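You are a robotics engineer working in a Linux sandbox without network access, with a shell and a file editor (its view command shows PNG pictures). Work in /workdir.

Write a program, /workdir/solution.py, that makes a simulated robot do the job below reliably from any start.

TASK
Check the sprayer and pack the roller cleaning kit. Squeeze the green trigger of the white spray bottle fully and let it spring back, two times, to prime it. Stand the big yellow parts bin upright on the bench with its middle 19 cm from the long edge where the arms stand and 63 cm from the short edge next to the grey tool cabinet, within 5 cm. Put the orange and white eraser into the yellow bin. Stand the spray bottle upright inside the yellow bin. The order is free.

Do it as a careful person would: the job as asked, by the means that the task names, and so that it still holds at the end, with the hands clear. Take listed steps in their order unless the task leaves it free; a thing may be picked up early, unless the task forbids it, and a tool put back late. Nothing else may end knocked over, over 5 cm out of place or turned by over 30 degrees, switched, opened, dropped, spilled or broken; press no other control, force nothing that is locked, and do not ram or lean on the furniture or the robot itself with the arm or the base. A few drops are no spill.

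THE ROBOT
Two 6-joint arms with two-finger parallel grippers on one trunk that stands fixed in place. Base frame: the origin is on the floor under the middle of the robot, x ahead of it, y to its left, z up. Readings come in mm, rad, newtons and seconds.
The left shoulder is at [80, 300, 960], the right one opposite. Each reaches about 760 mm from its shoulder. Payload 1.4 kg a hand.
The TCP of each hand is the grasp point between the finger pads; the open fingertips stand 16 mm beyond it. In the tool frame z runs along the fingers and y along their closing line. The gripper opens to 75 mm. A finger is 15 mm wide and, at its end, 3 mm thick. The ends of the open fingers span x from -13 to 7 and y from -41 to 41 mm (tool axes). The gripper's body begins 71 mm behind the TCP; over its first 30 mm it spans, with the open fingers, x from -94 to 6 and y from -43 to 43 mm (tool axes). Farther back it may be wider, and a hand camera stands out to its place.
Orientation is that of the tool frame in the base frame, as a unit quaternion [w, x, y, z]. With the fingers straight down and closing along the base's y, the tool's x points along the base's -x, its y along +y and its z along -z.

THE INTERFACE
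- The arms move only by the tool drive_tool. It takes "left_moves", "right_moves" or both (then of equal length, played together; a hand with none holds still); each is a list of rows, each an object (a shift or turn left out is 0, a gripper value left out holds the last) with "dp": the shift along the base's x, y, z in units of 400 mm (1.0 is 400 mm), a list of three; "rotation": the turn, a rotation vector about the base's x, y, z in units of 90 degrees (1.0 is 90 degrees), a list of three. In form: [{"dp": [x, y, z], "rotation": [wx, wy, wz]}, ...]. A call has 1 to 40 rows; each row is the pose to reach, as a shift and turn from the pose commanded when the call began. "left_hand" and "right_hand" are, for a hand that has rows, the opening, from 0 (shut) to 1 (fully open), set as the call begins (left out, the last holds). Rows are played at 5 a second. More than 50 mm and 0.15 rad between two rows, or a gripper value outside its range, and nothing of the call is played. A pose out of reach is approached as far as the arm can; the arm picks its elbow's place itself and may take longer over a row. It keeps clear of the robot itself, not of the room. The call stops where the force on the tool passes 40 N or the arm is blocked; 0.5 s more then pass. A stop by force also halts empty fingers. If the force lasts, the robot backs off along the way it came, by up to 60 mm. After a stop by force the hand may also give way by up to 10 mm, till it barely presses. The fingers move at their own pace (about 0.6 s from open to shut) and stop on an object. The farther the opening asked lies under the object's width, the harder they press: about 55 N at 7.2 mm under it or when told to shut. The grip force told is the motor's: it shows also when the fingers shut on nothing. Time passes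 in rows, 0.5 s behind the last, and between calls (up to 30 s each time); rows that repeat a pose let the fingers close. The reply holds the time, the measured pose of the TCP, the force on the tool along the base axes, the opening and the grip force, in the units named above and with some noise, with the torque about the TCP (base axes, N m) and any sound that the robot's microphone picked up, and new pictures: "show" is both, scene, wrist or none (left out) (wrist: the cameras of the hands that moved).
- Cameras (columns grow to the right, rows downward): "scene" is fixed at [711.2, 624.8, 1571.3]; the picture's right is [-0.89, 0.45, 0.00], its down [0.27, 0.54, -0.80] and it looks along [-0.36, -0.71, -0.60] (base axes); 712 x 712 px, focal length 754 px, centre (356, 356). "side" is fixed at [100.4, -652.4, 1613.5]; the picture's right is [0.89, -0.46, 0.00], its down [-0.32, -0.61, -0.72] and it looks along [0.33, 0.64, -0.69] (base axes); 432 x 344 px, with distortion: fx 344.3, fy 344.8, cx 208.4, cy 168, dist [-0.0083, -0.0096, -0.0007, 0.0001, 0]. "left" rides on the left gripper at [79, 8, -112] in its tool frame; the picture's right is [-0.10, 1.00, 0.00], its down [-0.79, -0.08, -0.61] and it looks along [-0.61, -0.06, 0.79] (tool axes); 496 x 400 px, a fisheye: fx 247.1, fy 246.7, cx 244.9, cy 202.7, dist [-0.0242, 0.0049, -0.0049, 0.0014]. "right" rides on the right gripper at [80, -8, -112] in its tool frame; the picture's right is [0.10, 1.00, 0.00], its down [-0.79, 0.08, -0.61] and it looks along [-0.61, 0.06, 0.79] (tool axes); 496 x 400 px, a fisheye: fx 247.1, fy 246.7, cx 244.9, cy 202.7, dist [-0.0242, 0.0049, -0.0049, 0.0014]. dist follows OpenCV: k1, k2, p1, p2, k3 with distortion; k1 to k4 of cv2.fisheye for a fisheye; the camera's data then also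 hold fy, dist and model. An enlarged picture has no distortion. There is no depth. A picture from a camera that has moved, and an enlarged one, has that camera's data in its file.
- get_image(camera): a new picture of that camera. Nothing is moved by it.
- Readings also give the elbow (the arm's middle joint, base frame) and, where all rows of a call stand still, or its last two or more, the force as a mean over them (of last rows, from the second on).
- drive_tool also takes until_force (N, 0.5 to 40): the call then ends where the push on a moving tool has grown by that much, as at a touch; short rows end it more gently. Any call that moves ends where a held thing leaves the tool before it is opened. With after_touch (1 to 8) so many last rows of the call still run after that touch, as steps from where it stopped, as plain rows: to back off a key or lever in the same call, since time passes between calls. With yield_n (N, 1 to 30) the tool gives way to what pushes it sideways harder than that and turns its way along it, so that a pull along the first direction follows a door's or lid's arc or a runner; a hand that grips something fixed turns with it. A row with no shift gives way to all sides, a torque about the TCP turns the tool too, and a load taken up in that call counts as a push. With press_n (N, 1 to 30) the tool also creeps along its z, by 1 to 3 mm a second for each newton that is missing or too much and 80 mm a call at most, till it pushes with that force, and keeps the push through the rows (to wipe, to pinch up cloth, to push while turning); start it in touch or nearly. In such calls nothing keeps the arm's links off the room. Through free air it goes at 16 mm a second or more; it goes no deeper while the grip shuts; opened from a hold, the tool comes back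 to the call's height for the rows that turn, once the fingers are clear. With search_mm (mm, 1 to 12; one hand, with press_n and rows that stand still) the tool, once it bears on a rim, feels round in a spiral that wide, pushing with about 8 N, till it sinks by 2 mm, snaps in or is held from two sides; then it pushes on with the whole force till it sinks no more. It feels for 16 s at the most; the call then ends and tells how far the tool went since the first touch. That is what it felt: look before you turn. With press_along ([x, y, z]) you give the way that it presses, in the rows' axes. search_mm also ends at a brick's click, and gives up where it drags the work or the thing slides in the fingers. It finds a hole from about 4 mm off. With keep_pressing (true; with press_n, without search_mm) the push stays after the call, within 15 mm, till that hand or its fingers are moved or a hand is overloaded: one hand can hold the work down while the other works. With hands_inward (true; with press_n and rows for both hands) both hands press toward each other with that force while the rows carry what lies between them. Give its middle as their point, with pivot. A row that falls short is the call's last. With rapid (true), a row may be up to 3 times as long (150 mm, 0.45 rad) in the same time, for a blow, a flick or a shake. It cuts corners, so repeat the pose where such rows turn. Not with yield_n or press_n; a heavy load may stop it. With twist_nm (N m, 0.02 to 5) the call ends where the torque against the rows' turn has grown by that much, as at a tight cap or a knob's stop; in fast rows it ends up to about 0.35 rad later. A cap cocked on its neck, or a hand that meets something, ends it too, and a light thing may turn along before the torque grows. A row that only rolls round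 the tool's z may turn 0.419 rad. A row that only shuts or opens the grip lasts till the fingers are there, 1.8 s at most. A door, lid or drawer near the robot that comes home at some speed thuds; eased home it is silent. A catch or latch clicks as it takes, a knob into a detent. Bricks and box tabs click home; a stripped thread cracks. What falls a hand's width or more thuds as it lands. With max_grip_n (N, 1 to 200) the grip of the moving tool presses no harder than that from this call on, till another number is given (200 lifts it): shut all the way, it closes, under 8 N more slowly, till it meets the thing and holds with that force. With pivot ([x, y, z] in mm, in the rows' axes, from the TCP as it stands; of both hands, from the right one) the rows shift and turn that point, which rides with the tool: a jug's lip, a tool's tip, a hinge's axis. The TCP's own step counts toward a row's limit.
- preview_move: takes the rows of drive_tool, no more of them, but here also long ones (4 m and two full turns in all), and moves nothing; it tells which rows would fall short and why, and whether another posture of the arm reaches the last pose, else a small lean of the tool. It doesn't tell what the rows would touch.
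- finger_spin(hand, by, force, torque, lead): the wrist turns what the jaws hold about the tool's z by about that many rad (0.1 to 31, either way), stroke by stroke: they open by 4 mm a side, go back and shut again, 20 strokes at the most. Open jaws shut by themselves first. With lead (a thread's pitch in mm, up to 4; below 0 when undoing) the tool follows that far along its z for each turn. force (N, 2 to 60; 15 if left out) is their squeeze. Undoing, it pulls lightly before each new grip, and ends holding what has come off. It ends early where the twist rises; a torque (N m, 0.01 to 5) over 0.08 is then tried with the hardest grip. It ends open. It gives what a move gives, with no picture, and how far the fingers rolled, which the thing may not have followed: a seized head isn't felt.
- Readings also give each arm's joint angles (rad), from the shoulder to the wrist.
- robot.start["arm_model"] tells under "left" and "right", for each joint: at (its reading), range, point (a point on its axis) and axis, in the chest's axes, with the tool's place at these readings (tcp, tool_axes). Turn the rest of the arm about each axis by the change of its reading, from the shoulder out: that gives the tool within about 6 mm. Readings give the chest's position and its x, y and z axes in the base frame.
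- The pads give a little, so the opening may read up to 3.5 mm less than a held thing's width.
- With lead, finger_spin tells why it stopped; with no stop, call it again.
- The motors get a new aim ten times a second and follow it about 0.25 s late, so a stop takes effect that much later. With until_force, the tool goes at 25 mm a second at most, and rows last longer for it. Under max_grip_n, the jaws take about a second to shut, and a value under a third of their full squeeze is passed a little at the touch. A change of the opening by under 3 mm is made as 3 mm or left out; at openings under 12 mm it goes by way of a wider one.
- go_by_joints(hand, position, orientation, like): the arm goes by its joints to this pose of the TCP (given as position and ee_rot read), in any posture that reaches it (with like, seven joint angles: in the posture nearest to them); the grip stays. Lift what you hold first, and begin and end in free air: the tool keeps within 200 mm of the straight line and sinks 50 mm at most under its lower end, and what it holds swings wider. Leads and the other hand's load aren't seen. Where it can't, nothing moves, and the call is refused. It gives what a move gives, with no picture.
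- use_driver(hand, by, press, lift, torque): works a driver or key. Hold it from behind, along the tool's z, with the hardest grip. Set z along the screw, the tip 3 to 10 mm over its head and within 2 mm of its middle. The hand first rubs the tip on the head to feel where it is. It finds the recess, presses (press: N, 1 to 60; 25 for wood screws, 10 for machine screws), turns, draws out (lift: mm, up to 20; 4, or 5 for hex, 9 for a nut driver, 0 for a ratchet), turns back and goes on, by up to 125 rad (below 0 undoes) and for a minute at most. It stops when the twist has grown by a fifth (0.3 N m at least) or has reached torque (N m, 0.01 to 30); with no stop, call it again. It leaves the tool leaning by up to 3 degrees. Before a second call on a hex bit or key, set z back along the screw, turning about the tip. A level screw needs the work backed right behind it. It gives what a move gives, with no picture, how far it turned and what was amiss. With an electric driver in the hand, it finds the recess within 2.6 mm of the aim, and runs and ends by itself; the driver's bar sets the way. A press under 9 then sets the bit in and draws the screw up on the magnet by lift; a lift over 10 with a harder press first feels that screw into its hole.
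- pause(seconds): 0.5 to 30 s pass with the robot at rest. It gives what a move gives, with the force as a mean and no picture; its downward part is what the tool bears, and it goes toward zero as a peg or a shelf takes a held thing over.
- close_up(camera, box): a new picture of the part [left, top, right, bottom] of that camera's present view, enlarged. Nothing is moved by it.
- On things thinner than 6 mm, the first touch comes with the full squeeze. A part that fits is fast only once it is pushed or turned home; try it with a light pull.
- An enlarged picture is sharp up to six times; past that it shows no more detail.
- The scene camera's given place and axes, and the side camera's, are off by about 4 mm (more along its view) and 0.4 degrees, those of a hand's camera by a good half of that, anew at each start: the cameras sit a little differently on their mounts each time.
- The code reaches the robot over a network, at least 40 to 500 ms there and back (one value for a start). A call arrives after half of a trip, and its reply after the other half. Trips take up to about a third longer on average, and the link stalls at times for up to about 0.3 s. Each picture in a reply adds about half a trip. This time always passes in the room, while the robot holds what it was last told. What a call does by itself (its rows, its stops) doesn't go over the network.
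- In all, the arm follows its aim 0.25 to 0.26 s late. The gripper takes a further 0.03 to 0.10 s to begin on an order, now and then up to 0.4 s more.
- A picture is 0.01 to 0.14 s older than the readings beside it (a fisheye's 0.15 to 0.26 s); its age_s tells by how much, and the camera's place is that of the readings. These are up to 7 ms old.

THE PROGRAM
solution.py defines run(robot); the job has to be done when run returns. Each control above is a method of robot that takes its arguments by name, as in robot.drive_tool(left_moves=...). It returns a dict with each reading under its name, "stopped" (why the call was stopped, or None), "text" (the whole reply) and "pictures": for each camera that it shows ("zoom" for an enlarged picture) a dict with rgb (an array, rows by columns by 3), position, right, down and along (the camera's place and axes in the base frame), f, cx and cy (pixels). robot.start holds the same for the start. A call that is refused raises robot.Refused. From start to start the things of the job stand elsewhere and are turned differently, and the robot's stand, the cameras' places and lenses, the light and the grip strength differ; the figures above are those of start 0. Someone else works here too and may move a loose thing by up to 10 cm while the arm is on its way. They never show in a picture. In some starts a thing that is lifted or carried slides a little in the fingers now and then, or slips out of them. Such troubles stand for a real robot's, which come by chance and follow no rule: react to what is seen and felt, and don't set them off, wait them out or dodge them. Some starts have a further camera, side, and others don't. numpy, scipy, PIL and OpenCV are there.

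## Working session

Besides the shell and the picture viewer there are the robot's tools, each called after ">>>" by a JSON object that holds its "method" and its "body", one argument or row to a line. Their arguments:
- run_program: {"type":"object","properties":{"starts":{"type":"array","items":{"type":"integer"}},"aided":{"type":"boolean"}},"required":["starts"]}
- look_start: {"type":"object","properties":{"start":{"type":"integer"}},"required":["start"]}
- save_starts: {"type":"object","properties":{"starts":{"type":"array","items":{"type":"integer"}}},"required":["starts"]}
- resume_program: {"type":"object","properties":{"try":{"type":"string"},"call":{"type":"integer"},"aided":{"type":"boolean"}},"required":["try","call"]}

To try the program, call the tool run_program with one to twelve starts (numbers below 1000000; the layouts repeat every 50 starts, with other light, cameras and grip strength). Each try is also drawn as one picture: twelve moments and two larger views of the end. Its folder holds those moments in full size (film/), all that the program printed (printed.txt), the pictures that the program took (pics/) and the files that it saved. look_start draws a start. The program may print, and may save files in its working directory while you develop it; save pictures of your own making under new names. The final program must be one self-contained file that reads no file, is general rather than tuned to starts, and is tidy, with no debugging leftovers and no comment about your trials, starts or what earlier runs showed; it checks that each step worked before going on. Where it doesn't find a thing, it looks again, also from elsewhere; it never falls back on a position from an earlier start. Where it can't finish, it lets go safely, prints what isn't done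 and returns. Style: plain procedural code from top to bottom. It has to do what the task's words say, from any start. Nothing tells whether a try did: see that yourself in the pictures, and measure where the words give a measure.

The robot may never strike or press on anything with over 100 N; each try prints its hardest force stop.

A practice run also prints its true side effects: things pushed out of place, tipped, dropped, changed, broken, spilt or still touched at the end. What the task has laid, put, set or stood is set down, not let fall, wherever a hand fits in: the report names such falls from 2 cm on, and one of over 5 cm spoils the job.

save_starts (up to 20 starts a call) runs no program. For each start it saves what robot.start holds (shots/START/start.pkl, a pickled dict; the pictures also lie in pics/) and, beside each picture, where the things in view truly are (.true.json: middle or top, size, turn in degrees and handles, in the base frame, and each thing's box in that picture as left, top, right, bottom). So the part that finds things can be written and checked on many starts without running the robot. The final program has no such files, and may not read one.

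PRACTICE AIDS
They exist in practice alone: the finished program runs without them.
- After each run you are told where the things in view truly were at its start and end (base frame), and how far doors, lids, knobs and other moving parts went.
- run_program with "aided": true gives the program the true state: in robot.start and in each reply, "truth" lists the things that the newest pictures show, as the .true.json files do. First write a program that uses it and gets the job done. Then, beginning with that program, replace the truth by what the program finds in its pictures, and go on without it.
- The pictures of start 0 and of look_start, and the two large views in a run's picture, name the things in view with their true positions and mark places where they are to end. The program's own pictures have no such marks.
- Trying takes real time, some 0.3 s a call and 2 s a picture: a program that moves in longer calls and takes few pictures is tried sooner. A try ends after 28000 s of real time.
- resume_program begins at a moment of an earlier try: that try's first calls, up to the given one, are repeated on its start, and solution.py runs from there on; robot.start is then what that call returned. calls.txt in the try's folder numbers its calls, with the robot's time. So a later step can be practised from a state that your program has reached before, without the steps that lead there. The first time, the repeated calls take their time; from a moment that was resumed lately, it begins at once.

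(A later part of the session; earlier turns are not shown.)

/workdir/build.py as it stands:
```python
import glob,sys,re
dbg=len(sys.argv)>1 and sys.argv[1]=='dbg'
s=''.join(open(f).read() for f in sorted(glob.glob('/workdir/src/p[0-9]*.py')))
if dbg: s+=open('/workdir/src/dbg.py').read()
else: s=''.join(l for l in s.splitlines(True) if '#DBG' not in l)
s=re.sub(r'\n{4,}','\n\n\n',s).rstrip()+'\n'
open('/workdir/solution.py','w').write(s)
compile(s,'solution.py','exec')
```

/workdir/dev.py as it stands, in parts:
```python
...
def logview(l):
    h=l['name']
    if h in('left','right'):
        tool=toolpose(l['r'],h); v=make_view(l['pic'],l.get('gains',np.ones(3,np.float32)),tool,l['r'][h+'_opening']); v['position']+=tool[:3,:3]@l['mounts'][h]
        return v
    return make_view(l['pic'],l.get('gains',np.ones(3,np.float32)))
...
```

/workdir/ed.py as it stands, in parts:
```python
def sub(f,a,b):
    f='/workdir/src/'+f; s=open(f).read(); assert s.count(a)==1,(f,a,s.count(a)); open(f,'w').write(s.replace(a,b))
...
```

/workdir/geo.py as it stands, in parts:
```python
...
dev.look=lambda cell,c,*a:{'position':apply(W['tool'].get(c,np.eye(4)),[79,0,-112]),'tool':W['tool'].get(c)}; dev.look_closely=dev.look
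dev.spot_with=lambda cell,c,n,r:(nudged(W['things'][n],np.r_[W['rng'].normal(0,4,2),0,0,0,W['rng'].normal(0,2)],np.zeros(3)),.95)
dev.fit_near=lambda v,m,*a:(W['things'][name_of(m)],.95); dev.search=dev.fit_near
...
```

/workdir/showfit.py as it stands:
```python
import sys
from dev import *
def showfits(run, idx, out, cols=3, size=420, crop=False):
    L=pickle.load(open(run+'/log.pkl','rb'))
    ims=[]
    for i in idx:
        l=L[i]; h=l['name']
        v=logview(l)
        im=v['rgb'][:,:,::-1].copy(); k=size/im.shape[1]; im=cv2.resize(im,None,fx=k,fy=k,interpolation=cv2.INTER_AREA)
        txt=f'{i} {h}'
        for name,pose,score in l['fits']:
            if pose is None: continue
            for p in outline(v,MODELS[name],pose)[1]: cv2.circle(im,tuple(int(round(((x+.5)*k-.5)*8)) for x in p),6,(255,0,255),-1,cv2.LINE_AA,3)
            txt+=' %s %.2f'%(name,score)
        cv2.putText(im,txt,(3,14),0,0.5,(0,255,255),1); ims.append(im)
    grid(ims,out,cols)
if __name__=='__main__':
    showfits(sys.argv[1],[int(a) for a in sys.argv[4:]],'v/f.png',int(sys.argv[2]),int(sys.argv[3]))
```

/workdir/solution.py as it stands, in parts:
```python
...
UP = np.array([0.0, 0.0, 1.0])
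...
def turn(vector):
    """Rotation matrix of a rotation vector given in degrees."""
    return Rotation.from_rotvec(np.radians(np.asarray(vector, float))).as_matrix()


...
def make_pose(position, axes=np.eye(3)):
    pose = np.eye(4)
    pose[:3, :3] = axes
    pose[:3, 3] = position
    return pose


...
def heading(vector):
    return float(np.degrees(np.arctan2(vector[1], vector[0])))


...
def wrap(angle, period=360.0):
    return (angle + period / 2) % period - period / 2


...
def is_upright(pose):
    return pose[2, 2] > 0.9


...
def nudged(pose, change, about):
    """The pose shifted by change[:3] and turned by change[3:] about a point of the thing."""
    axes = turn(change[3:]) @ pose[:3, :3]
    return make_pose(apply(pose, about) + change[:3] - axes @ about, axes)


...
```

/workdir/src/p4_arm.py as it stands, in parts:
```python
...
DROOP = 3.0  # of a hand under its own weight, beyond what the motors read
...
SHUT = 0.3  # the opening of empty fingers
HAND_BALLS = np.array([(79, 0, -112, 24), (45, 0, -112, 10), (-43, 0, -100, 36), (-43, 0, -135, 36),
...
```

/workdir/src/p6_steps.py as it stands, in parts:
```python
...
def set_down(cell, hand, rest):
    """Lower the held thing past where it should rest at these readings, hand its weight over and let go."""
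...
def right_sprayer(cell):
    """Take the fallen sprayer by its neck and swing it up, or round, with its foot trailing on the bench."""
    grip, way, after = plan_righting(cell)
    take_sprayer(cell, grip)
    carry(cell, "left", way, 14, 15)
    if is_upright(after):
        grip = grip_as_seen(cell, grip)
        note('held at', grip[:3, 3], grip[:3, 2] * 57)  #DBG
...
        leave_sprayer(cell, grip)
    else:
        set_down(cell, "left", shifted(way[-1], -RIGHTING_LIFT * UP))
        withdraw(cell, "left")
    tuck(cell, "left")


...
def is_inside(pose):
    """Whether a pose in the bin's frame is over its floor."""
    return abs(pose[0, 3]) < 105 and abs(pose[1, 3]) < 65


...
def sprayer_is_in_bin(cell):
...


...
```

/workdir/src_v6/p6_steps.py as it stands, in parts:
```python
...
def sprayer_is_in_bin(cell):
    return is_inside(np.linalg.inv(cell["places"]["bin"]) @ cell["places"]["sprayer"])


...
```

>>> {"method": "run_program", "body": {
  "starts": [1,3,15,2],
  "aided": true
}}

```text
start 1: the program ran to its end; ended at 498 s after 306 calls; force stops 0; side effects: none; picture: runs/028_start1/film.png
truly, at the start (base frame, mm): cleaner spray trigger middle [674.0, 269.0, 1085.0], turned to -0.0 degrees (shut 0.0, open 20.0); parts bin middle [530.0, -270.0, 922.0], turned -90.0 degrees; workbench front strip top [510.0, 150.0, 860.0], turned -90.0 degrees; eraser middle [505.0, 219.0, 866.0], turned 156.0 degrees; cleaner spray middle [638.0, 279.0, 995.0], turned 163.0 degrees; light test card middle [685.0, 480.0, 860.0], its own corners [[658.0, 523.0, 860.0], [664.0, 433.0, 860.0], [712.0, 437.0, 860.0], [706.0, 527.0, 860.0]], 100% lying open; small hex key middle [691.0, -231.0, 861.0], turned -75.0 degrees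; yellow disc left tip middle [680.0, -434.0, 861.0], turned to -0.0 degrees (shut 0.0, open 50.0); yellow disc left wing middle [676.0, -459.0, 861.0], turned to -0.0 degrees (shut 0.0, open 50.0); blue disc right wing middle [695.0, -201.0, 861.0], turned to -0.0 degrees (shut 0.0, open 50.0); medium test card middle [685.0, 590.0, 860.0], its own corners [[666.0, 637.0, 860.0], [656.0, 548.0, 860.0], [704.0, 543.0, 860.0], [714.0, 632.0, 860.0]], 100% lying open; blue scoring disc middle [701.0, -168.0, 861.0], turned -50.0 degrees; yellow disc right tip middle [705.0, -425.0, 861.0], turned to -0.0 degrees (shut 0.0, open 50.0); blue disc right tip middle [719.0, -210.0, 861.0], turned to -0.0 degrees (shut 0.0, open 50.0); yellow scoring disc middle [707.0, -470.0, 861.0], turned 110.0 degrees; tommy bar middle [745.0, -320.0, 863.0], turned 8.0 degrees
truly, at the end (base frame, mm): cleaner spray trigger middle [638.0, -104.0, 1089.0], turned to -0.0 degrees (shut 0.0, open 20.0); parts bin middle [573.0, -65.0, 922.0], turned -122.0 degrees; workbench front strip top [510.0, 150.0, 860.0], turned -90.0 degrees; eraser middle [520.0, -34.0, 870.0], turned 148.0 degrees; cleaner spray middle [606.0, -86.0, 999.0], turned 150.0 degrees
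truly, parts that move: cleaner spray trigger turns from 0 (shut) to 20 (open) degrees: -0 at the start, -0 to 20 on the way, -0 at the end; yellow disc left tip turns from 0 (shut) to 50 (open) degrees: -0 at the start, -0 to -0 on the way, -0 at the end; yellow disc left wing turns from 0 (shut) to 50 (open) degrees: -0 at the start, -0 to -0 on the way, -0 at the end; blue disc right wing turns from 0 (shut) to 50 (open) degrees: -0 at the start, -0 to -0 on the way, -0 at the end; yellow disc right tip turns from 0 (shut) to 50 (open) degrees: -0 at the start, -0 to -0 on the way, -0 at the end; blue disc right tip turns from 0 (shut) to 50 (open) degrees: -0 at the start, -0 to -0 on the way, -0 at the end; yellow disc right wing turns from 0 (shut) to 50 (open) degrees: -0 at the start, -0 to -0 on the way, -0 at the end; blue disc left tip turns from 0 (shut) to 50 (open) degrees: -0 at the start, -0 to -0 on the way, -0 at the end
Trouble: the left arm was stopped in row 10 (left hand): the held thing left the tool; the commanded pose is now the measured one.
Trouble: the left arm was stopped in row 5 (left hand): the held thing left the tool; the commanded pose is now the measured one.
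Done: the sprayer is primed and stands, with the eraser, in the bin at its place.

start 3: the program ran to its end; ended at 450 s after 298 calls; force stops 0; side effects: none; picture: runs/028_start3/film.png
truly, at the start (base frame, mm): cleaner spray trigger middle [621.0, 268.0, 1085.0], turned to -0.0 degrees (shut 0.0, open 20.0); parts bin middle [532.0, -249.0, 922.0], turned -89.0 degrees; workbench front strip top [510.0, 150.0, 860.0], turned -90.0 degrees; eraser middle [447.0, 109.0, 866.0], turned 149.0 degrees; cleaner spray middle [631.0, 304.0, 995.0], turned 74.0 degrees; light test card middle [685.0, 480.0, 860.0], its own corners [[658.0, 523.0, 860.0], [664.0, 433.0, 860.0], [712.0, 437.0, 860.0], [706.0, 527.0, 860.0]], 100% lying open; small hex key middle [691.0, -231.0, 861.0], turned -75.0 degrees; yellow disc left tip middle [680.0, -434.0, 861.0], turned to -0.0 degrees (shut 0.0, open 50.0); blue disc right wing middle [695.0, -201.0, 861.0], turned to -0.0 degrees (shut 0.0, open 50.0); yellow disc left wing middle [676.0, -459.0, 861.0], turned to -0.0 degrees (shut 0.0, open 50.0); medium test card middle [685.0, 590.0, 860.0], its own corners [[666.0, 637.0, 860.0], [656.0, 548.0, 860.0], [704.0, 543.0, 860.0], [714.0, 632.0, 860.0]], 100% lying open; blue scoring disc middle [701.0, -168.0, 861.0], turned -50.0 degrees; yellow disc right tip middle [705.0, -425.0, 861.0], turned to -0.0 degrees (shut 0.0, open 50.0); blue disc right tip middle [719.0, -210.0, 861.0], turned to -0.0 degrees (shut 0.0, open 50.0); yellow scoring disc middle [707.0, -470.0, 861.0], turned 110.0 degrees; tommy bar middle [745.0, -320.0, 863.0], turned 8.0 degrees
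truly, at the end (base frame, mm): cleaner spray trigger middle [641.0, -123.0, 1089.0], turned to -0.0 degrees (shut 0.0, open 20.0); parts bin middle [572.0, -68.0, 922.0], turned -124.0 degrees; workbench front strip top [510.0, 150.0, 860.0], turned -90.0 degrees; eraser middle [521.0, -35.0, 870.0], turned 146.0 degrees; cleaner spray middle [611.0, -102.0, 999.0], turned 145.0 degrees
truly, parts that move: cleaner spray trigger turns from 0 (shut) to 20 (open) degrees: -0 at the start, -0 to 20 on the way, -0 at the end; yellow disc left tip turns from 0 (shut) to 50 (open) degrees: -0 at the start, -0 to -0 on the way, -0 at the end; blue disc right wing turns from 0 (shut) to 50 (open) degrees: -0 at the start, -0 to -0 on the way, -0 at the end; yellow disc left wing turns from 0 (shut) to 50 (open) degrees: -0 at the start, -0 to -0 on the way, -0 at the end; yellow disc right tip turns from 0 (shut) to 50 (open) degrees: -0 at the start, -0 to -0 on the way, -0 at the end; blue disc right tip turns from 0 (shut) to 50 (open) degrees: -0 at the start, -0 to -0 on the way, -0 at the end; yellow disc right wing turns from 0 (shut) to 50 (open) degrees: -0 at the start, -0 to -0 on the way, -0 at the end; blue disc left tip turns from 0 (shut) to 50 (open) degrees: -0 at the start, -0 to -0 on the way, -0 at the end
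Trouble: the eraser is not where it was seen.
Done: the sprayer is primed and stands, with the eraser, in the bin at its place.

start 15: the program ran to its end; ended at 374 s after 214 calls; force stops 0; side effects: spray is still touched; picture: runs/028_start15/film.png
truly, at the start (base frame, mm): cleaner spray trigger middle [464.0, 260.0, 1085.0], turned to -0.0 degrees (shut 0.0, open 20.0); parts bin middle [480.0, -270.0, 922.0], turned -90.0 degrees; workbench front strip top [460.0, 150.0, 860.0], turned -90.0 degrees; eraser middle [382.0, 110.0, 866.0], turned 128.0 degrees; cleaner spray middle [459.0, 223.0, 995.0], turned -98.0 degrees; yellow disc left wing middle [626.0, -459.0, 861.0], turned to -0.0 degrees (shut 0.0, open 50.0); yellow disc left tip middle [630.0, -434.0, 861.0], turned to -0.0 degrees (shut 0.0, open 50.0); yellow disc right tip middle [655.0, -425.0, 861.0], turned to -0.0 degrees (shut 0.0, open 50.0); yellow scoring disc middle [657.0, -470.0, 861.0], turned 110.0 degrees; yellow disc right wing middle [674.0, -441.0, 861.0], turned to -0.0 degrees (shut 0.0, open 50.0); small hex key middle [641.0, -231.0, 861.0], turned -75.0 degrees; tommy bar middle [695.0, -320.0, 863.0], turned 8.0 degrees; blue disc right wing middle [645.0, -201.0, 861.0], turned to -0.0 degrees (shut 0.0, open 50.0); blue disc right tip middle [669.0, -210.0, 861.0], turned to -0.0 degrees (shut 0.0, open 50.0); blue scoring disc middle [651.0, -168.0, 861.0], turned -50.0 degrees; light test card middle [635.0, 480.0, 860.0], its own corners [[608.0, 523.0, 860.0], [614.0, 433.0, 860.0], [662.0, 437.0, 860.0], [656.0, 527.0, 860.0]], 100% lying open
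truly, at the end (base frame, mm): cleaner spray trigger middle [191.0, 475.0, 871.0], turned to -0.0 degrees (shut 0.0, open 20.0); parts bin middle [480.0, -270.0, 922.0], turned -90.0 degrees; workbench front strip top [460.0, 150.0, 860.0], turned -90.0 degrees; eraser middle [382.0, 110.0, 866.0], turned 128.0 degrees; cleaner spray middle [278.0, 433.0, 882.0], turned -94.0 degrees; small hex key middle [641.0, -231.0, 861.0], turned -75.0 degrees; blue disc right wing middle [645.0, -201.0, 861.0], turned to -0.0 degrees (shut 0.0, open 50.0); blue scoring disc middle [651.0, -168.0, 861.0], turned -50.0 degrees; blue disc right tip middle [669.0, -210.0, 861.0], turned to -0.0 degrees (shut 0.0, open 50.0)
truly, parts that move: cleaner spray trigger turns from 0 (shut) to 20 (open) degrees: -0 at the start, -0 to -0 on the way, -0 at the end; yellow disc left wing turns from 0 (shut) to 50 (open) degrees: -0 at the start, -0 to -0 on the way, -0 at the end; yellow disc left tip turns from 0 (shut) to 50 (open) degrees: -0 at the start, -0 to -0 on the way, -0 at the end; yellow disc right tip turns from 0 (shut) to 50 (open) degrees: -0 at the start, -0 to -0 on the way, -0 at the end; yellow disc right wing turns from 0 (shut) to 50 (open) degrees: -0 at the start, -0 to -0 on the way, -0 at the end; blue disc right wing turns from 0 (shut) to 50 (open) degrees: -0 at the start, -0 to -0 on the way, -0 at the end; blue disc right tip turns from 0 (shut) to 50 (open) degrees: -0 at the start, -0 to -0 on the way, -0 at the end; blue disc left tip turns from 0 (shut) to 50 (open) degrees: -0 at the start, -0 to -0 on the way, -0 at the end
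Trouble: the sprayer was not found.
Trouble: the sprayer was not found.
Trouble: the sprayer was not found.
Trouble: the sprayer was not found.
Not done: prime the sprayer, stand the bin at its place, put the eraser into the bin, stand the sprayer in the bin

start 2: the program ran to its end; ended at 268 s after 174 calls; force stops 0; side effects: none; picture: runs/028_start2/film.png
truly, at the start (base frame, mm): cleaner spray trigger middle [573.0, 231.0, 1085.0], turned to -0.0 degrees (shut 0.0, open 20.0); parts bin middle [475.0, -340.0, 922.0], turned -178.0 degrees; workbench front strip top [510.0, 100.0, 860.0], turned -90.0 degrees; eraser middle [460.0, 48.0, 866.0], turned -55.0 degrees; cleaner spray middle [610.0, 236.0, 995.0], turned 8.0 degrees; light test card middle [685.0, 430.0, 860.0], its own corners [[658.0, 473.0, 860.0], [664.0, 383.0, 860.0], [712.0, 387.0, 860.0], [706.0, 477.0, 860.0]], 100% lying open; medium test card middle [685.0, 540.0, 860.0], its own corners [[666.0, 587.0, 860.0], [656.0, 498.0, 860.0], [704.0, 493.0, 860.0], [714.0, 582.0, 860.0]], 100% lying open; small hex key middle [691.0, -281.0, 861.0], turned -75.0 degrees; blue disc right wing middle [695.0, -251.0, 861.0], turned to -0.0 degrees (shut 0.0, open 50.0); blue scoring disc middle [701.0, -218.0, 861.0], turned -50.0 degrees; blue disc right tip middle [719.0, -260.0, 861.0], turned to -0.0 degrees (shut 0.0, open 50.0); blue disc left wing middle [735.0, -219.0, 861.0], turned to -0.0 degrees (shut 0.0, open 50.0); blue disc left tip middle [739.0, -244.0, 861.0], turned to -0.0 degrees (shut 0.0, open 50.0); bone folder middle [774.0, 525.0, 863.0], turned -78.0 degrees; yellow disc left tip middle [680.0, -484.0, 861.0], turned to -0.0 degrees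 (shut 0.0, open 50.0)
truly, at the end (base frame, mm): cleaner spray trigger middle [582.0, -99.0, 1089.0], turned to -0.0 degrees (shut 0.0, open 20.0); parts bin middle [563.0, -105.0, 922.0], turned -131.0 degrees; workbench front strip top [510.0, 100.0, 860.0], turned -90.0 degrees; eraser middle [517.0, -64.0, 870.0], turned -40.0 degrees; cleaner spray middle [609.0, -124.0, 999.0], turned -41.0 degrees; small hex key middle [691.0, -281.0, 861.0], turned -75.0 degrees
truly, parts that move: cleaner spray trigger turns from 0 (shut) to 20 (open) degrees: -0 at the start, -0 to 20 on the way, -0 at the end; blue disc right wing turns from 0 (shut) to 50 (open) degrees: -0 at the start, -0 to -0 on the way, -0 at the end; blue disc right tip turns from 0 (shut) to 50 (open) degrees: -0 at the start, -0 to -0 on the way, -0 at the end; blue disc left wing turns from 0 (shut) to 50 (open) degrees: -0 at the start, -0 to -0 on the way, -0 at the end; blue disc left tip turns from 0 (shut) to 50 (open) degrees: -0 at the start, -0 to -0 on the way, -0 at the end; yellow disc left tip turns from 0 (shut) to 50 (open) degrees: -0 at the start, -0 to -0 on the way, -0 at the end; yellow disc left wing turns from 0 (shut) to 50 (open) degrees: -0 at the start, -0 to -0 on the way, -0 at the end; yellow disc right tip turns from 0 (shut) to 50 (open) degrees: -0 at the start, -0 to -0 on the way, -0 at the end
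Done: the sprayer is primed and stands, with the eraser, in the bin at its place.
```

```bash
cd /workdir && n=$(ls runs | tail -1 | cut -d_ -f1); for d in runs/${n}_*; do echo == $d; awk '/TOPPLED/{f=1} f{print} /park at|trigger/{if(f)exit}' $d/dbg.txt | grep -E "TOPPLED|righting|held at|REST|TROUBLE|OUT OF|(scene) sprayer.* s 0.[7-9]" | sed 's/  */ /g' | cut -c1-130 | head -12; done
```

```text
== runs/028_start1
== runs/028_start15
TOPPLED 2 -27.71822966174596
TROUBLE the sprayer was not found
TROUBLE the sprayer was not found
TROUBLE the sprayer was not found
TROUBLE the sprayer was not found
== runs/028_start2
TOPPLED 0 -13.333144065416052
 #19 scene sprayer [604.1 356.2 860. ] y-172 lean [0. 0.1] s 0.91 T [592, 359] y9.0 t0 z860.0
== runs/028_start3
TOPPLED 3 -12.130435283890847
 #24 scene sprayer [592.6 329.7 887. ] y131 lean [-43.2 -37.6] s 0.83 T [485, 253] y-48.0 t91 z855.0
righting 180 0 10 85 [525.5 419.8 860. ] -139.50971989477014
 #38 REST [3.1 4.5 1.4] T [526, 452] y-169.0 t91 z848.0
 #43 scene sprayer [550.2 312. 887. ] y11 lean [-11.4 56.2] s 0.84 T [525, 451] y-169.0 t91 z855.0
righting 0 96.0 30 0 [580.5 419.8 860. ] 99.62800520274183
held at [ -6.3 -10.8 198.4] [30.5 47.5 7.8]
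 #60 REST [0.2 3. 4. ] T [592, 411] y136.0 t2 z860.0
 #63 scene sprayer [593.6 410.3 860. ] y-44 lean [-0. -0.] s 0.92 T [596, 415] y136.0 t0 z860.0
```

```bash
cd /workdir && python3 - <<'E'
from ed import *
s=open('showfit.py').read()
a=s.index("        if h in('left'"); b=s.index("        im=v['rgb']")
open('showfit.py','w').write(s[:a]+"        v=logview(l)\n"+s[b:])
sub('p6_steps.py','''    return is_inside(np.linalg.inv(cell["places"]["bin"]) @ cell["places"]["sprayer"])
''','''    pose = np.linalg.inv(cell["places"]["bin"]) @ cell["places"]["sprayer"]
    return is_upright(pose) and is_inside(pose)
''')
sub('p6_steps.py','''        after = nudged(after, np.r_[18 * UP, wrap(heading(way[-1][:3, 2]) - heading((after @ grip)[:3, 2])) * UP], UP)
        set_down(cell, "left", after @ grip)
''','''        twist = wrap(heading(way[-1][:3, 2]) - heading((after @ grip)[:3, 2]))
        set_down(cell, "left", make_pose(after[:3, 3] + SAG * UP, turn(UP * twist) @ after[:3, :3]) @ grip)
''')
sub('p4_arm.py','''SHUT = 0.3''','''SAG = 18.0  # by which a level hand is lower than it is read
SHUT = 0.3''')
s=open('geo.py').read()
s=s.replace("dev.spot_with=lambda cell,c,n:","dev.spot_with=lambda cell,c,n,r:")
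open('geo.py','w').write(s)
E
python3 build.py && awk 'length>120{print FILENAME": "FNR": "length}' solution.py; wc -l solution.py; grep -n "note\|DBG" solution.py; python3 -m pyflakes solution.py 2>&1 | head; OMP_NUM_THREADS=1 timeout 500 python3 geo.py real
```

```text
1587 solution.py
923:    Gives the readings at which the tool will be at the grip, and notes where the thing stands.
python3.13: No module named pyflakes
miss max by stand {(460, 150): 11, (460, 200): 17, (510, 100): 17, (510, 150): 14, (510, 200): 7, (610, 250): 16}
bin grips [ 0 17 13  0  1] sprayer grips [ 0  0  0 31] eraser grips [ 0 31] 
get_ready. hand-bin n<12: 7/31 med 18: 3@2(510,100) 5@25(460,200) 6@31(460,200)
get_ready. hand-sprayer n<12: 2/31 med 46: 2@24(460,150) 4@20(610,250)
```

```bash
cd /workdir && cp -r src src_v7 && python3 build.py dbg && cat summ.py | head -30
```

```text
import sys,re,glob
for d in sys.argv[1:]:
    L=open(d+'/dbg.txt').read().splitlines()
    print('==',d,open(d+'/printed.txt').read().strip().replace('\n',' | ')[-400:])
    for l in L:
        if re.search(r'TROUBLE|OUT OF|SEAT|bin score|REST|bin plan|in bin frame|free spot|GOAL|stopped|thud|blocked',l): print('  ',l.strip()[:170])
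    print('  ',L[-1].strip()[:200])
```

>>> {"method": "run_program", "body": {
  "starts": [70,120,275,281,256,262,266,277],
  "aided": true
}}

```text
start 70: the program ran to its end; ended at 455 s after 226 calls; force stops 0; side effects: none; picture: runs/029_start70/film.png
truly, at the start (base frame, mm): cleaner spray trigger middle [552.0, 281.0, 1085.0], turned to -0.0 degrees (shut 0.0, open 20.0); parts bin middle [576.0, -207.0, 922.0], turned 88.0 degrees; workbench front strip top [610.0, 250.0, 860.0], turned -90.0 degrees; eraser middle [627.0, 194.0, 866.0], turned -24.0 degrees; cleaner spray middle [588.0, 281.0, 995.0], turned 0.0 degrees
truly, at the end (base frame, mm): cleaner spray trigger middle [651.0, 30.0, 1089.0], turned to -0.0 degrees (shut 0.0, open 20.0); parts bin middle [648.0, 32.0, 922.0], turned -102.0 degrees; workbench front strip top [610.0, 250.0, 860.0], turned -90.0 degrees; eraser middle [587.0, 46.0, 870.0], turned -12.0 degrees; cleaner spray middle [687.0, 24.0, 999.0], turned -9.0 degrees
truly, parts that move: cleaner spray trigger turns from 0 (shut) to 20 (open) degrees: -0 at the start, -0 to 20 on the way, -0 at the end; yellow disc left wing turns from 0 (shut) to 50 (open) degrees: -0 at the start, -0 to -0 on the way, -0 at the end; yellow disc left tip turns from 0 (shut) to 50 (open) degrees: -0 at the start, -0 to -0 on the way, -0 at the end; yellow disc right tip turns from 0 (shut) to 50 (open) degrees: -0 at the start, -0 to -0 on the way, -0 at the end; yellow disc right wing turns from 0 (shut) to 50 (open) degrees: -0 at the start, -0 to -0 on the way, -0 at the end; plain shaft turns from 0 (shut) to 360 (open) degrees: -0 at the start, -0 to -0 on the way, -0 at the end; grooved roller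 turns from 0 (shut) to 360 (open) degrees: -0 at the start, -0 to -0 on the way, -0 at the end; roller sleeve slides from 0 (shut) to 55 (open) mm: 0 at the start, 0 to 0 on the way, 0 at the end
Done: the sprayer is primed and stands, with the eraser, in the bin at its place.

start 120: the program ran to its end; ended at 399 s after 222 calls; force stops 0; side effects: none; picture: runs/029_start120/film.png
truly, at the start (base frame, mm): cleaner spray trigger middle [552.0, 281.0, 1085.0], turned to -0.0 degrees (shut 0.0, open 20.0); parts bin middle [576.0, -207.0, 922.0], turned 88.0 degrees; workbench front strip top [610.0, 250.0, 860.0], turned -90.0 degrees; eraser middle [627.0, 194.0, 866.0], turned -24.0 degrees; cleaner spray middle [588.0, 281.0, 995.0], turned 0.0 degrees
truly, at the end (base frame, mm): cleaner spray trigger middle [663.0, 32.0, 1089.0], turned to -0.0 degrees (shut 0.0, open 20.0); parts bin middle [657.0, 29.0, 922.0], turned -102.0 degrees; workbench front strip top [610.0, 250.0, 860.0], turned -90.0 degrees; eraser middle [597.0, 41.0, 870.0], turned -12.0 degrees; cleaner spray middle [699.0, 26.0, 999.0], turned -10.0 degrees
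truly, parts that move: cleaner spray trigger turns from 0 (shut) to 20 (open) degrees: -0 at the start, -0 to 20 on the way, -0 at the end; yellow disc left wing turns from 0 (shut) to 50 (open) degrees: -0 at the start, -0 to -0 on the way, -0 at the end; yellow disc left tip turns from 0 (shut) to 50 (open) degrees: -0 at the start, -0 to -0 on the way, -0 at the end; yellow disc right tip turns from 0 (shut) to 50 (open) degrees: -0 at the start, -0 to -0 on the way, -0 at the end; yellow disc right wing turns from 0 (shut) to 50 (open) degrees: -0 at the start, -0 to -0 on the way, -0 at the end; plain shaft turns from 0 (shut) to 360 (open) degrees: -0 at the start, -0 to -0 on the way, -0 at the end; grooved roller turns from 0 (shut) to 360 (open) degrees: -0 at the start, -0 to -0 on the way, -0 at the end; roller sleeve slides from 0 (shut) to 55 (open) mm: 0 at the start, 0 to 0 on the way, 0 at the end
Trouble: the bin is not where it was seen.
Done: the sprayer is primed and stands, with the eraser, in the bin at its place.

start 275: the program ran to its end; ended at 358 s after 203 calls; force stops 0; side effects: none; picture: runs/029_start275/film.png
truly, at the start (base frame, mm): cleaner spray trigger middle [461.0, 257.0, 1085.0], turned to -0.0 degrees (shut 0.0, open 20.0); parts bin middle [440.0, -283.0, 922.0], turned -1.0 degrees; workbench front strip top [460.0, 200.0, 860.0], turned -90.0 degrees; eraser middle [505.0, 189.0, 866.0], turned 152.0 degrees; cleaner spray middle [480.0, 288.0, 995.0], turned 58.0 degrees; yellow disc left tip middle [630.0, -384.0, 861.0], turned to -0.0 degrees (shut 0.0, open 50.0); yellow disc left wing middle [626.0, -409.0, 861.0], turned to -0.0 degrees (shut 0.0, open 50.0); small hex key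 middle [641.0, -181.0, 861.0], turned -75.0 degrees; yellow disc right tip middle [655.0, -375.0, 861.0], turned to -0.0 degrees (shut 0.0, open 50.0); yellow scoring disc middle [657.0, -420.0, 861.0], turned 110.0 degrees; blue disc right wing middle [645.0, -151.0, 861.0], turned to -0.0 degrees (shut 0.0, open 50.0); yellow disc right wing middle [674.0, -391.0, 861.0], turned to -0.0 degrees (shut 0.0, open 50.0); tommy bar middle [695.0, -270.0, 863.0], turned 8.0 degrees; blue disc right tip middle [669.0, -160.0, 861.0], turned to -0.0 degrees (shut 0.0, open 50.0); blue scoring disc middle [651.0, -118.0, 861.0], turned -50.0 degrees; blue disc left tip middle [689.0, -144.0, 861.0], turned to -0.0 degrees (shut 0.0, open 50.0)
truly, at the end (base frame, mm): cleaner spray trigger middle [516.0, -47.0, 1089.0], turned to -0.0 degrees (shut 0.0, open 20.0); parts bin middle [511.0, -23.0, 922.0], turned -113.0 degrees; workbench front strip top [460.0, 200.0, 860.0], turned -90.0 degrees; cleaner spray middle [550.0, -61.0, 999.0], turned -23.0 degrees; small hex key middle [641.0, -181.0, 861.0], turned -75.0 degrees; blue disc right wing middle [645.0, -151.0, 861.0], turned to -0.0 degrees (shut 0.0, open 50.0); yellow disc left tip middle [630.0, -384.0, 861.0], turned to -0.0 degrees (shut 0.0, open 50.0); blue scoring disc middle [651.0, -118.0, 861.0], turned -50.0 degrees; yellow disc left wing middle [626.0, -409.0, 861.0], turned to -0.0 degrees (shut 0.0, open 50.0); blue disc right tip middle [669.0, -160.0, 861.0], turned to -0.0 degrees (shut 0.0, open 50.0)
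truly, parts that move: cleaner spray trigger turns from 0 (shut) to 20 (open) degrees: -0 at the start, -0 to 20 on the way, -0 at the end; yellow disc left tip turns from 0 (shut) to 50 (open) degrees: -0 at the start, -0 to -0 on the way, -0 at the end; yellow disc left wing turns from 0 (shut) to 50 (open) degrees: -0 at the start, -0 to -0 on the way, -0 at the end; yellow disc right tip turns from 0 (shut) to 50 (open) degrees: -0 at the start, -0 to -0 on the way, -0 at the end; blue disc right wing turns from 0 (shut) to 50 (open) degrees: -0 at the start, -0 to -0 on the way, -0 at the end; yellow disc right wing turns from 0 (shut) to 50 (open) degrees: -0 at the start, -0 to -0 on the way, -0 at the end; blue disc right tip turns from 0 (shut) to 50 (open) degrees: -0 at the start, -0 to -0 on the way, -0 at the end; blue disc left tip turns from 0 (shut) to 50 (open) degrees: -0 at the start, -0 to -0 on the way, -0 at the end
Trouble: the left arm was stopped in row 7 (left hand): the held thing left the tool; the commanded pose is now the measured one.
Done: the sprayer is primed and stands, with the eraser, in the bin at its place.

start 281: the program ran to its end; ended at 287 s after 183 calls; force stops 0; side effects: none; picture: runs/029_start281/film.png
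truly, at the start (base frame, mm): cleaner spray trigger middle [593.0, 142.0, 1085.0], turned to -0.0 degrees (shut 0.0, open 20.0); parts bin middle [480.0, -220.0, 922.0], turned -90.0 degrees; workbench front strip top [460.0, 200.0, 860.0], turned -90.0 degrees; eraser middle [468.0, 209.0, 866.0], turned 52.0 degrees; cleaner spray middle [577.0, 175.0, 995.0], turned 116.0 degrees; small hex key middle [641.0, -181.0, 861.0], turned -75.0 degrees; blue disc right wing middle [645.0, -151.0, 861.0], turned to -0.0 degrees (shut 0.0, open 50.0); blue scoring disc middle [651.0, -118.0, 861.0], turned -50.0 degrees; blue disc right tip middle [669.0, -160.0, 861.0], turned to -0.0 degrees (shut 0.0, open 50.0); yellow disc left tip middle [630.0, -384.0, 861.0], turned to -0.0 degrees (shut 0.0, open 50.0); yellow disc left wing middle [626.0, -409.0, 861.0], turned to -0.0 degrees (shut 0.0, open 50.0); yellow disc right tip middle [655.0, -375.0, 861.0], turned to -0.0 degrees (shut 0.0, open 50.0); blue disc left tip middle [689.0, -144.0, 861.0], turned to -0.0 degrees (shut 0.0, open 50.0); tommy bar middle [695.0, -270.0, 863.0], turned 8.0 degrees; blue disc left wing middle [685.0, -119.0, 861.0], turned to -0.0 degrees (shut 0.0, open 50.0); light test card middle [635.0, 530.0, 860.0], its own corners [[608.0, 573.0, 860.0], [614.0, 483.0, 860.0], [662.0, 487.0, 860.0], [656.0, 577.0, 860.0]], 100% lying open
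truly, at the end (base frame, mm): cleaner spray trigger middle [583.0, -50.0, 1089.0], turned to -0.0 degrees (shut 0.0, open 20.0); parts bin middle [519.0, -28.0, 922.0], turned -129.0 degrees; workbench front strip top [460.0, 200.0, 860.0], turned -90.0 degrees; eraser middle [472.0, 14.0, 870.0], turned -38.0 degrees; cleaner spray middle [554.0, -28.0, 999.0], turned 142.0 degrees; small hex key middle [641.0, -181.0, 861.0], turned -75.0 degrees; blue disc right wing middle [645.0, -151.0, 861.0], turned to -0.0 degrees (shut 0.0, open 50.0); blue scoring disc middle [651.0, -118.0, 861.0], turned -50.0 degrees; yellow disc left tip middle [630.0, -384.0, 861.0], turned to -0.0 degrees (shut 0.0, open 50.0); yellow disc left wing middle [626.0, -409.0, 861.0], turned to -0.0 degrees (shut 0.0, open 50.0); blue disc right tip middle [669.0, -160.0, 861.0], turned to -0.0 degrees (shut 0.0, open 50.0)
truly, parts that move: cleaner spray trigger turns from 0 (shut) to 20 (open) degrees: -0 at the start, -0 to 20 on the way, -0 at the end; blue disc right wing turns from 0 (shut) to 50 (open) degrees: -0 at the start, -0 to -0 on the way, -0 at the end; blue disc right tip turns from 0 (shut) to 50 (open) degrees: -0 at the start, -0 to -0 on the way, -0 at the end; yellow disc left tip turns from 0 (shut) to 50 (open) degrees: -0 at the start, -0 to -0 on the way, -0 at the end; yellow disc left wing turns from 0 (shut) to 50 (open) degrees: -0 at the start, -0 to -0 on the way, -0 at the end; yellow disc right tip turns from 0 (shut) to 50 (open) degrees: -0 at the start, -0 to -0 on the way, -0 at the end; blue disc left tip turns from 0 (shut) to 50 (open) degrees: -0 at the start, -0 to -0 on the way, -0 at the end; blue disc left wing turns from 0 (shut) to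 50 (open) degrees: -0 at the start, -0 to -0 on the way, -0 at the end
Trouble: the sprayer is not where it was seen.
Done: the sprayer is primed and stands, with the eraser, in the bin at its place.

start 256: the program ran to its end; ended at 260 s after 168 calls; force stops 0; side effects: none; picture: runs/029_start256/film.png
truly, at the start (base frame, mm): cleaner spray trigger middle [484.0, 316.0, 1085.0], turned to -0.0 degrees (shut 0.0, open 20.0); parts bin middle [532.0, -217.0, 922.0], turned 89.0 degrees; workbench front strip top [510.0, 150.0, 860.0], turned -90.0 degrees; eraser middle [541.0, 91.0, 866.0], turned -29.0 degrees; cleaner spray middle [473.0, 281.0, 995.0], turned -108.0 degrees; small hex key middle [691.0, -231.0, 861.0], turned -75.0 degrees; blue disc right wing middle [695.0, -201.0, 861.0], turned to -0.0 degrees (shut 0.0, open 50.0); blue scoring disc middle [701.0, -168.0, 861.0], turned -50.0 degrees; light test card middle [685.0, 480.0, 860.0], its own corners [[658.0, 523.0, 860.0], [664.0, 433.0, 860.0], [712.0, 437.0, 860.0], [706.0, 527.0, 860.0]], 100% lying open; blue disc right tip middle [719.0, -210.0, 861.0], turned to -0.0 degrees (shut 0.0, open 50.0); yellow scoring disc middle [707.0, -470.0, 861.0], turned 110.0 degrees; tommy bar middle [745.0, -320.0, 863.0], turned 8.0 degrees; blue disc left tip middle [739.0, -194.0, 861.0], turned to -0.0 degrees (shut 0.0, open 50.0); blue disc left wing middle [735.0, -169.0, 861.0], turned to -0.0 degrees (shut 0.0, open 50.0)
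truly, at the end (base frame, mm): cleaner spray trigger middle [605.0, -147.0, 1089.0], turned to -0.0 degrees (shut 0.0, open 20.0); parts bin middle [559.0, -75.0, 922.0], turned -143.0 degrees; workbench front strip top [510.0, 150.0, 860.0], turned -90.0 degrees; eraser middle [523.0, -24.0, 870.0], turned -53.0 degrees; cleaner spray middle [583.0, -117.0, 999.0], turned 126.0 degrees
truly, parts that move: cleaner spray trigger turns from 0 (shut) to 20 (open) degrees: -0 at the start, -0 to 20 on the way, -0 at the end; blue disc right wing turns from 0 (shut) to 50 (open) degrees: -0 at the start, -0 to -0 on the way, -0 at the end; blue disc right tip turns from 0 (shut) to 50 (open) degrees: -0 at the start, -0 to -0 on the way, -0 at the end; blue disc left tip turns from 0 (shut) to 50 (open) degrees: -0 at the start, -0 to -0 on the way, -0 at the end; blue disc left wing turns from 0 (shut) to 50 (open) degrees: -0 at the start, -0 to -0 on the way, -0 at the end; yellow disc right tip turns from 0 (shut) to 50 (open) degrees: -0 at the start, -0 to -0 on the way, -0 at the end; left anvil wheel turns from 0 (shut) to 360 (open) degrees: -0 at the start, -0 to -0 on the way, -0 at the end; plain shaft turns from 0 (shut) to 360 (open) degrees: -0 at the start, -0 to -0 on the way, -0 at the end
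Trouble: the bin is not where it was seen.
Done: the sprayer is primed and stands, with the eraser, in the bin at its place.

start 262: the program ran to its end; ended at 253 s after 154 calls; force stops 0; side effects: none; picture: runs/029_start262/film.png
truly, at the start (base frame, mm): cleaner spray trigger middle [480.0, 230.0, 1085.0], turned to -0.0 degrees (shut 0.0, open 20.0); parts bin middle [535.0, -384.0, 922.0], turned -90.0 degrees; workbench front strip top [510.0, 150.0, 860.0], turned -90.0 degrees; eraser middle [402.0, 151.0, 866.0], turned -60.0 degrees; cleaner spray middle [501.0, 200.0, 995.0], turned -56.0 degrees; small hex key middle [691.0, -231.0, 861.0], turned -75.0 degrees; yellow disc left tip middle [680.0, -434.0, 861.0], turned to -0.0 degrees (shut 0.0, open 50.0); yellow disc left wing middle [676.0, -459.0, 861.0], turned to -0.0 degrees (shut 0.0, open 50.0); blue disc right wing middle [695.0, -201.0, 861.0], turned to -0.0 degrees (shut 0.0, open 50.0); blue scoring disc middle [701.0, -168.0, 861.0], turned -50.0 degrees; yellow disc right tip middle [705.0, -425.0, 861.0], turned to -0.0 degrees (shut 0.0, open 50.0); light test card middle [685.0, 480.0, 860.0], its own corners [[658.0, 523.0, 860.0], [664.0, 433.0, 860.0], [712.0, 437.0, 860.0], [706.0, 527.0, 860.0]], 100% lying open; blue disc right tip middle [719.0, -210.0, 861.0], turned to -0.0 degrees (shut 0.0, open 50.0); yellow scoring disc middle [707.0, -470.0, 861.0], turned 110.0 degrees; tommy bar middle [745.0, -320.0, 863.0], turned 8.0 degrees; yellow disc right wing middle [724.0, -441.0, 861.0], turned to -0.0 degrees (shut 0.0, open 50.0)
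truly, at the end (base frame, mm): cleaner spray trigger middle [565.0, -73.0, 1089.0], turned to -0.0 degrees (shut 0.0, open 20.0); parts bin middle [570.0, -67.0, 922.0], turned -127.0 degrees; workbench front strip top [510.0, 150.0, 860.0], turned -90.0 degrees; eraser middle [522.0, -27.0, 870.0], turned -37.0 degrees; cleaner spray middle [594.0, -96.0, 999.0], turned -39.0 degrees
truly, parts that move: cleaner spray trigger turns from 0 (shut) to 20 (open) degrees: -0 at the start, -0 to 20 on the way, -0 at the end; yellow disc left tip turns from 0 (shut) to 50 (open) degrees: -0 at the start, -0 to -0 on the way, -0 at the end; yellow disc left wing turns from 0 (shut) to 50 (open) degrees: -0 at the start, -0 to -0 on the way, -0 at the end; blue disc right wing turns from 0 (shut) to 50 (open) degrees: -0 at the start, -0 to -0 on the way, -0 at the end; yellow disc right tip turns from 0 (shut) to 50 (open) degrees: -0 at the start, -0 to -0 on the way, -0 at the end; blue disc right tip turns from 0 (shut) to 50 (open) degrees: -0 at the start, -0 to -0 on the way, -0 at the end; yellow disc right wing turns from 0 (shut) to 50 (open) degrees: -0 at the start, -0 to -0 on the way, -0 at the end; blue disc left tip turns from 0 (shut) to 50 (open) degrees: -0 at the start, -0 to -0 on the way, -0 at the end
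Trouble: the bin is not where it was seen.
Done: the sprayer is primed and stands, with the eraser, in the bin at its place.

start 266: the program ran to its end; ended at 247 s after 162 calls; force stops 0; side effects: none; picture: runs/029_start266/film.png
truly, at the start (base frame, mm): cleaner spray trigger middle [553.0, 157.0, 1085.0], turned to -0.0 degrees (shut 0.0, open 20.0); parts bin middle [439.0, -310.0, 922.0], turned -89.0 degrees; workbench front strip top [460.0, 150.0, 860.0], turned -90.0 degrees; eraser middle [403.0, 211.0, 866.0], turned 31.0 degrees; cleaner spray middle [580.0, 132.0, 995.0], turned -43.0 degrees; light test card middle [635.0, 480.0, 860.0], its own corners [[608.0, 523.0, 860.0], [614.0, 433.0, 860.0], [662.0, 437.0, 860.0], [656.0, 527.0, 860.0]], 100% lying open; yellow disc left wing middle [626.0, -459.0, 861.0], turned to -0.0 degrees (shut 0.0, open 50.0); yellow disc left tip middle [630.0, -434.0, 861.0], turned to -0.0 degrees (shut 0.0, open 50.0)
truly, at the end (base frame, mm): cleaner spray trigger middle [507.0, -88.0, 1089.0], turned to -0.0 degrees (shut 0.0, open 20.0); parts bin middle [525.0, -66.0, 922.0], turned -125.0 degrees; workbench front strip top [460.0, 150.0, 860.0], turned -90.0 degrees; eraser middle [477.0, -30.0, 870.0], turned -35.0 degrees; cleaner spray middle [537.0, -109.0, 999.0], turned -35.0 degrees; small hex key middle [641.0, -231.0, 861.0], turned -75.0 degrees; blue disc right wing middle [645.0, -201.0, 861.0], turned to -0.0 degrees (shut 0.0, open 50.0); blue scoring disc middle [651.0, -168.0, 861.0], turned -50.0 degrees; blue disc right tip middle [669.0, -210.0, 861.0], turned to -0.0 degrees (shut 0.0, open 50.0)
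truly, parts that move: cleaner spray trigger turns from 0 (shut) to 20 (open) degrees: -0 at the start, -0 to 20 on the way, -0 at the end; yellow disc left wing turns from 0 (shut) to 50 (open) degrees: -0 at the start, -0 to -0 on the way, -0 at the end; yellow disc left tip turns from 0 (shut) to 50 (open) degrees: -0 at the start, -0 to -0 on the way, -0 at the end; blue disc right wing turns from 0 (shut) to 50 (open) degrees: -0 at the start, -0 to -0 on the way, -0 at the end; yellow disc right tip turns from 0 (shut) to 50 (open) degrees: -0 at the start, -0 to -0 on the way, -0 at the end; blue disc right tip turns from 0 (shut) to 50 (open) degrees: -0 at the start, -0 to -0 on the way, -0 at the end; yellow disc right wing turns from 0 (shut) to 50 (open) degrees: -0 at the start, -0 to -0 on the way, -0 at the end; plain shaft turns from 0 (shut) to 360 (open) degrees: -0 at the start, -0 to -0 on the way, -0 at the end
Trouble: the fingers did not close on the bin.
Done: the sprayer is primed and stands, with the eraser, in the bin at its place.

start 277: the program ran to its end; ended at 229 s after 148 calls; force stops 0; side effects: none; picture: runs/029_start277/film.png
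truly, at the start (base frame, mm): cleaner spray trigger middle [614.0, 283.0, 1085.0], turned to -0.0 degrees (shut 0.0, open 20.0); parts bin middle [480.0, -220.0, 922.0], turned -90.0 degrees; workbench front strip top [460.0, 200.0, 860.0], turned -90.0 degrees; eraser middle [421.0, 169.0, 866.0], turned -168.0 degrees; cleaner spray middle [588.0, 258.0, 995.0], turned -136.0 degrees; small hex key middle [641.0, -181.0, 861.0], turned -75.0 degrees; blue disc right wing middle [645.0, -151.0, 861.0], turned to -0.0 degrees (shut 0.0, open 50.0); blue scoring disc middle [651.0, -118.0, 861.0], turned -50.0 degrees; blue disc right tip middle [669.0, -160.0, 861.0], turned to -0.0 degrees (shut 0.0, open 50.0); yellow disc left tip middle [630.0, -384.0, 861.0], turned to -0.0 degrees (shut 0.0, open 50.0); yellow disc left wing middle [626.0, -409.0, 861.0], turned to -0.0 degrees (shut 0.0, open 50.0); yellow disc right tip middle [655.0, -375.0, 861.0], turned to -0.0 degrees (shut 0.0, open 50.0); blue disc left tip middle [689.0, -144.0, 861.0], turned to -0.0 degrees (shut 0.0, open 50.0); tommy bar middle [695.0, -270.0, 863.0], turned 8.0 degrees; blue disc left wing middle [685.0, -119.0, 861.0], turned to -0.0 degrees (shut 0.0, open 50.0); yellow disc right wing middle [674.0, -391.0, 861.0], turned to -0.0 degrees (shut 0.0, open 50.0)
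truly, at the end (base frame, mm): cleaner spray trigger middle [594.0, -70.0, 1089.0], turned to -0.0 degrees (shut 0.0, open 20.0); parts bin middle [533.0, -15.0, 922.0], turned -124.0 degrees; workbench front strip top [460.0, 200.0, 860.0], turned -90.0 degrees; eraser middle [483.0, 20.0, 870.0], turned 146.0 degrees; cleaner spray middle [564.0, -48.0, 999.0], turned 144.0 degrees; small hex key middle [641.0, -181.0, 861.0], turned -75.0 degrees; blue disc right wing middle [645.0, -151.0, 861.0], turned to -0.0 degrees (shut 0.0, open 50.0); blue scoring disc middle [651.0, -118.0, 861.0], turned -50.0 degrees; yellow disc left tip middle [630.0, -384.0, 861.0], turned to -0.0 degrees (shut 0.0, open 50.0); yellow disc left wing middle [626.0, -409.0, 861.0], turned to -0.0 degrees (shut 0.0, open 50.0); blue disc right tip middle [669.0, -160.0, 861.0], turned to -0.0 degrees (shut 0.0, open 50.0)
truly, parts that move: cleaner spray trigger turns from 0 (shut) to 20 (open) degrees: -0 at the start, -0 to 20 on the way, -0 at the end; blue disc right wing turns from 0 (shut) to 50 (open) degrees: -0 at the start, -0 to -0 on the way, -0 at the end; blue disc right tip turns from 0 (shut) to 50 (open) degrees: -0 at the start, -0 to -0 on the way, -0 at the end; yellow disc left tip turns from 0 (shut) to 50 (open) degrees: -0 at the start, -0 to -0 on the way, -0 at the end; yellow disc left wing turns from 0 (shut) to 50 (open) degrees: -0 at the start, -0 to -0 on the way, -0 at the end; yellow disc right tip turns from 0 (shut) to 50 (open) degrees: -0 at the start, -0 to -0 on the way, -0 at the end; blue disc left tip turns from 0 (shut) to 50 (open) degrees: -0 at the start, -0 to -0 on the way, -0 at the end; blue disc left wing turns from 0 (shut) to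 50 (open) degrees: -0 at the start, -0 to -0 on the way, -0 at the end
Done: the sprayer is primed and stands, with the eraser, in the bin at its place.
```

```bash
cd /workdir && grep -E "in bin frame|look bin" runs/029_start275/dbg.txt | sed 's/  */ /g' | cut -c1-200; echo; grep -B11 -A4 "did not close" runs/029_start266/dbg.txt | sed 's/  */ /g' | cut -c1-140; for s in 120 281 256 262; do echo == $s; grep -E "^  #|TROUBLE" runs/029_start$s/dbg.txt | grep -B1 -A1 TROUBLE | sed 's/  */ /g' | cut -c1-120; done
```

```text
eraser in bin frame raw [70.6 2.7 4.1] 1.05470214910683
eraser in bin frame [70.4 2.9 3.5] 1.05470214910683 T [63.2 -0.4]
 #76 look bin T [511, -23] y-113.0 t0 z860.0 sprayer T [550, -61] y-23.0 t0 z864.0 eraser T [453, 2] y157.0 t0 z864.0

bin plan [3] [508.8 -74. 860. ] -179.36517459594057 152.1895983561024
 t116 r [ 384. -386. 1044.] err [-4.3 2.6 -0.4] [ 0.1 0.7 -0.1] lead [ 4. -3. 0.] F [-2. 2. -3.] op 75.0 
 t118 r [ 385. -386. 1045.] lead [ 4. -2. 0.] F [-4. 1. -2.] op 50.1 
 #32 right bin [ 447.8 -311.8 850.7] y177 lean [ 3.2 -3.5] s 0.95 T [439, -310] y-89.0 t0 z860.0
 home_in 8 off [-8. 4. 14.5] [-1.2 2.8 4.9]
 t119 r [ 398. -383. 1035.] err [-0.8 -1.2 -0. ] [-0.2 -0. -0.2] lead [1. 1. 0.] F [-4. 0. -3.] op 50.1 
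 #33 right bin [ 448.7 -308.5 851. ] y176 lean [ 3.1 -3.3] s 0.96 T [439, -310] y-89.0 t0 z860.0
 home_in 8 off [-0.9 4.8 0.3] [ 0.1 -0.1 0.1]
 t122 r [ 436. -380. 970.] err [-0.2 0.2 4.8] [ 0. -0.3 0.3] lead [ 0. -0. -5.] F [-1. -0. 1.] op 50.1 
 t124 r [ 437. -381. 969.] lead [-0. -0. -4.] F [-0. -0. 2.] op 0.0 
 t126 r [ 437. -381. 969.] lead [-0. -0. -3.] F [-1. 0. 2.] op 39.9 
TROUBLE the fingers did not close on the bin
 t127 l [409. 239. 916.] err [-1.1 -0.3 -0.8] [-0. 0.1 0. ] lead [2. 1. 2.] F [-3. -1. -2.] op 21.0 
 t129 r [ 399. -383. 1045.] err [ 0.9 -0.4 -5.2] [ 0.1 0.8 -0.3] lead [-1. 0. 5.] F [ 3. -0. -1.] op 39.9 
 t131 r [ 286. -237. 1070.] err [ 0.7 -1.6 0.3] [0.2 0.1 0.1] lead [-1. 2. -0.] F [ 2. -1. 3.] op 39.9 
 #34 scene bin [ 475.1 -257.1 860. ] y-179 lean [-0. -0.] s 0.99 T [481, -253] y-89.0 t0 z860.0
== 120
 #43 right bin [681.9 1.4 853.2] y170 lean [-5. -2.4] s 0.85 T [662, 0] y-97.0 t0 z860.0
TROUBLE the bin is not where it was seen
 #44 scene bin [662.5 -9.4 859.9] y173 lean [0. 0.] s 0.98 T [662, 0] y-97.0 t0 z860.0
== 281
 #54 left sprayer [578. -78.4 848.8] y-39 lean [ 0.6 -0.5] s 0.82 T [554, -69] y145.0 t4 z862.0
TROUBLE the sprayer is not where it was seen
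 #55 right bin [505.4 -15.1 865.2] y144 lean [-1.7 1.1] s 0.94 T [519, -28] y-129.0 t0 z860.0
== 256
 #33 right bin [ 571.8 -157.4 857.4] y68 lean [1.3 1.2] s 0.98 T [571, -158] y155.0 t0 z860.0
TROUBLE the bin is not where it was seen
 #34 scene bin [ 575.1 -157.4 860. ] y66 lean [ 0. -0.] s 0.99 T [571, -158] y155.0 t0 z860.0
== 262
 #31 right bin [ 512.3 -471.9 857.1] y-177 lean [0.4 1.1] s 0.96 T [512, -478] y-90.0 t0 z860.0
TROUBLE the bin is not where it was seen
 #32 scene bin [ 513.9 -480.2 860. ] y180 lean [0. 0.] s 0.97 T [512, -478] y-90.0 t0 z860.0
```

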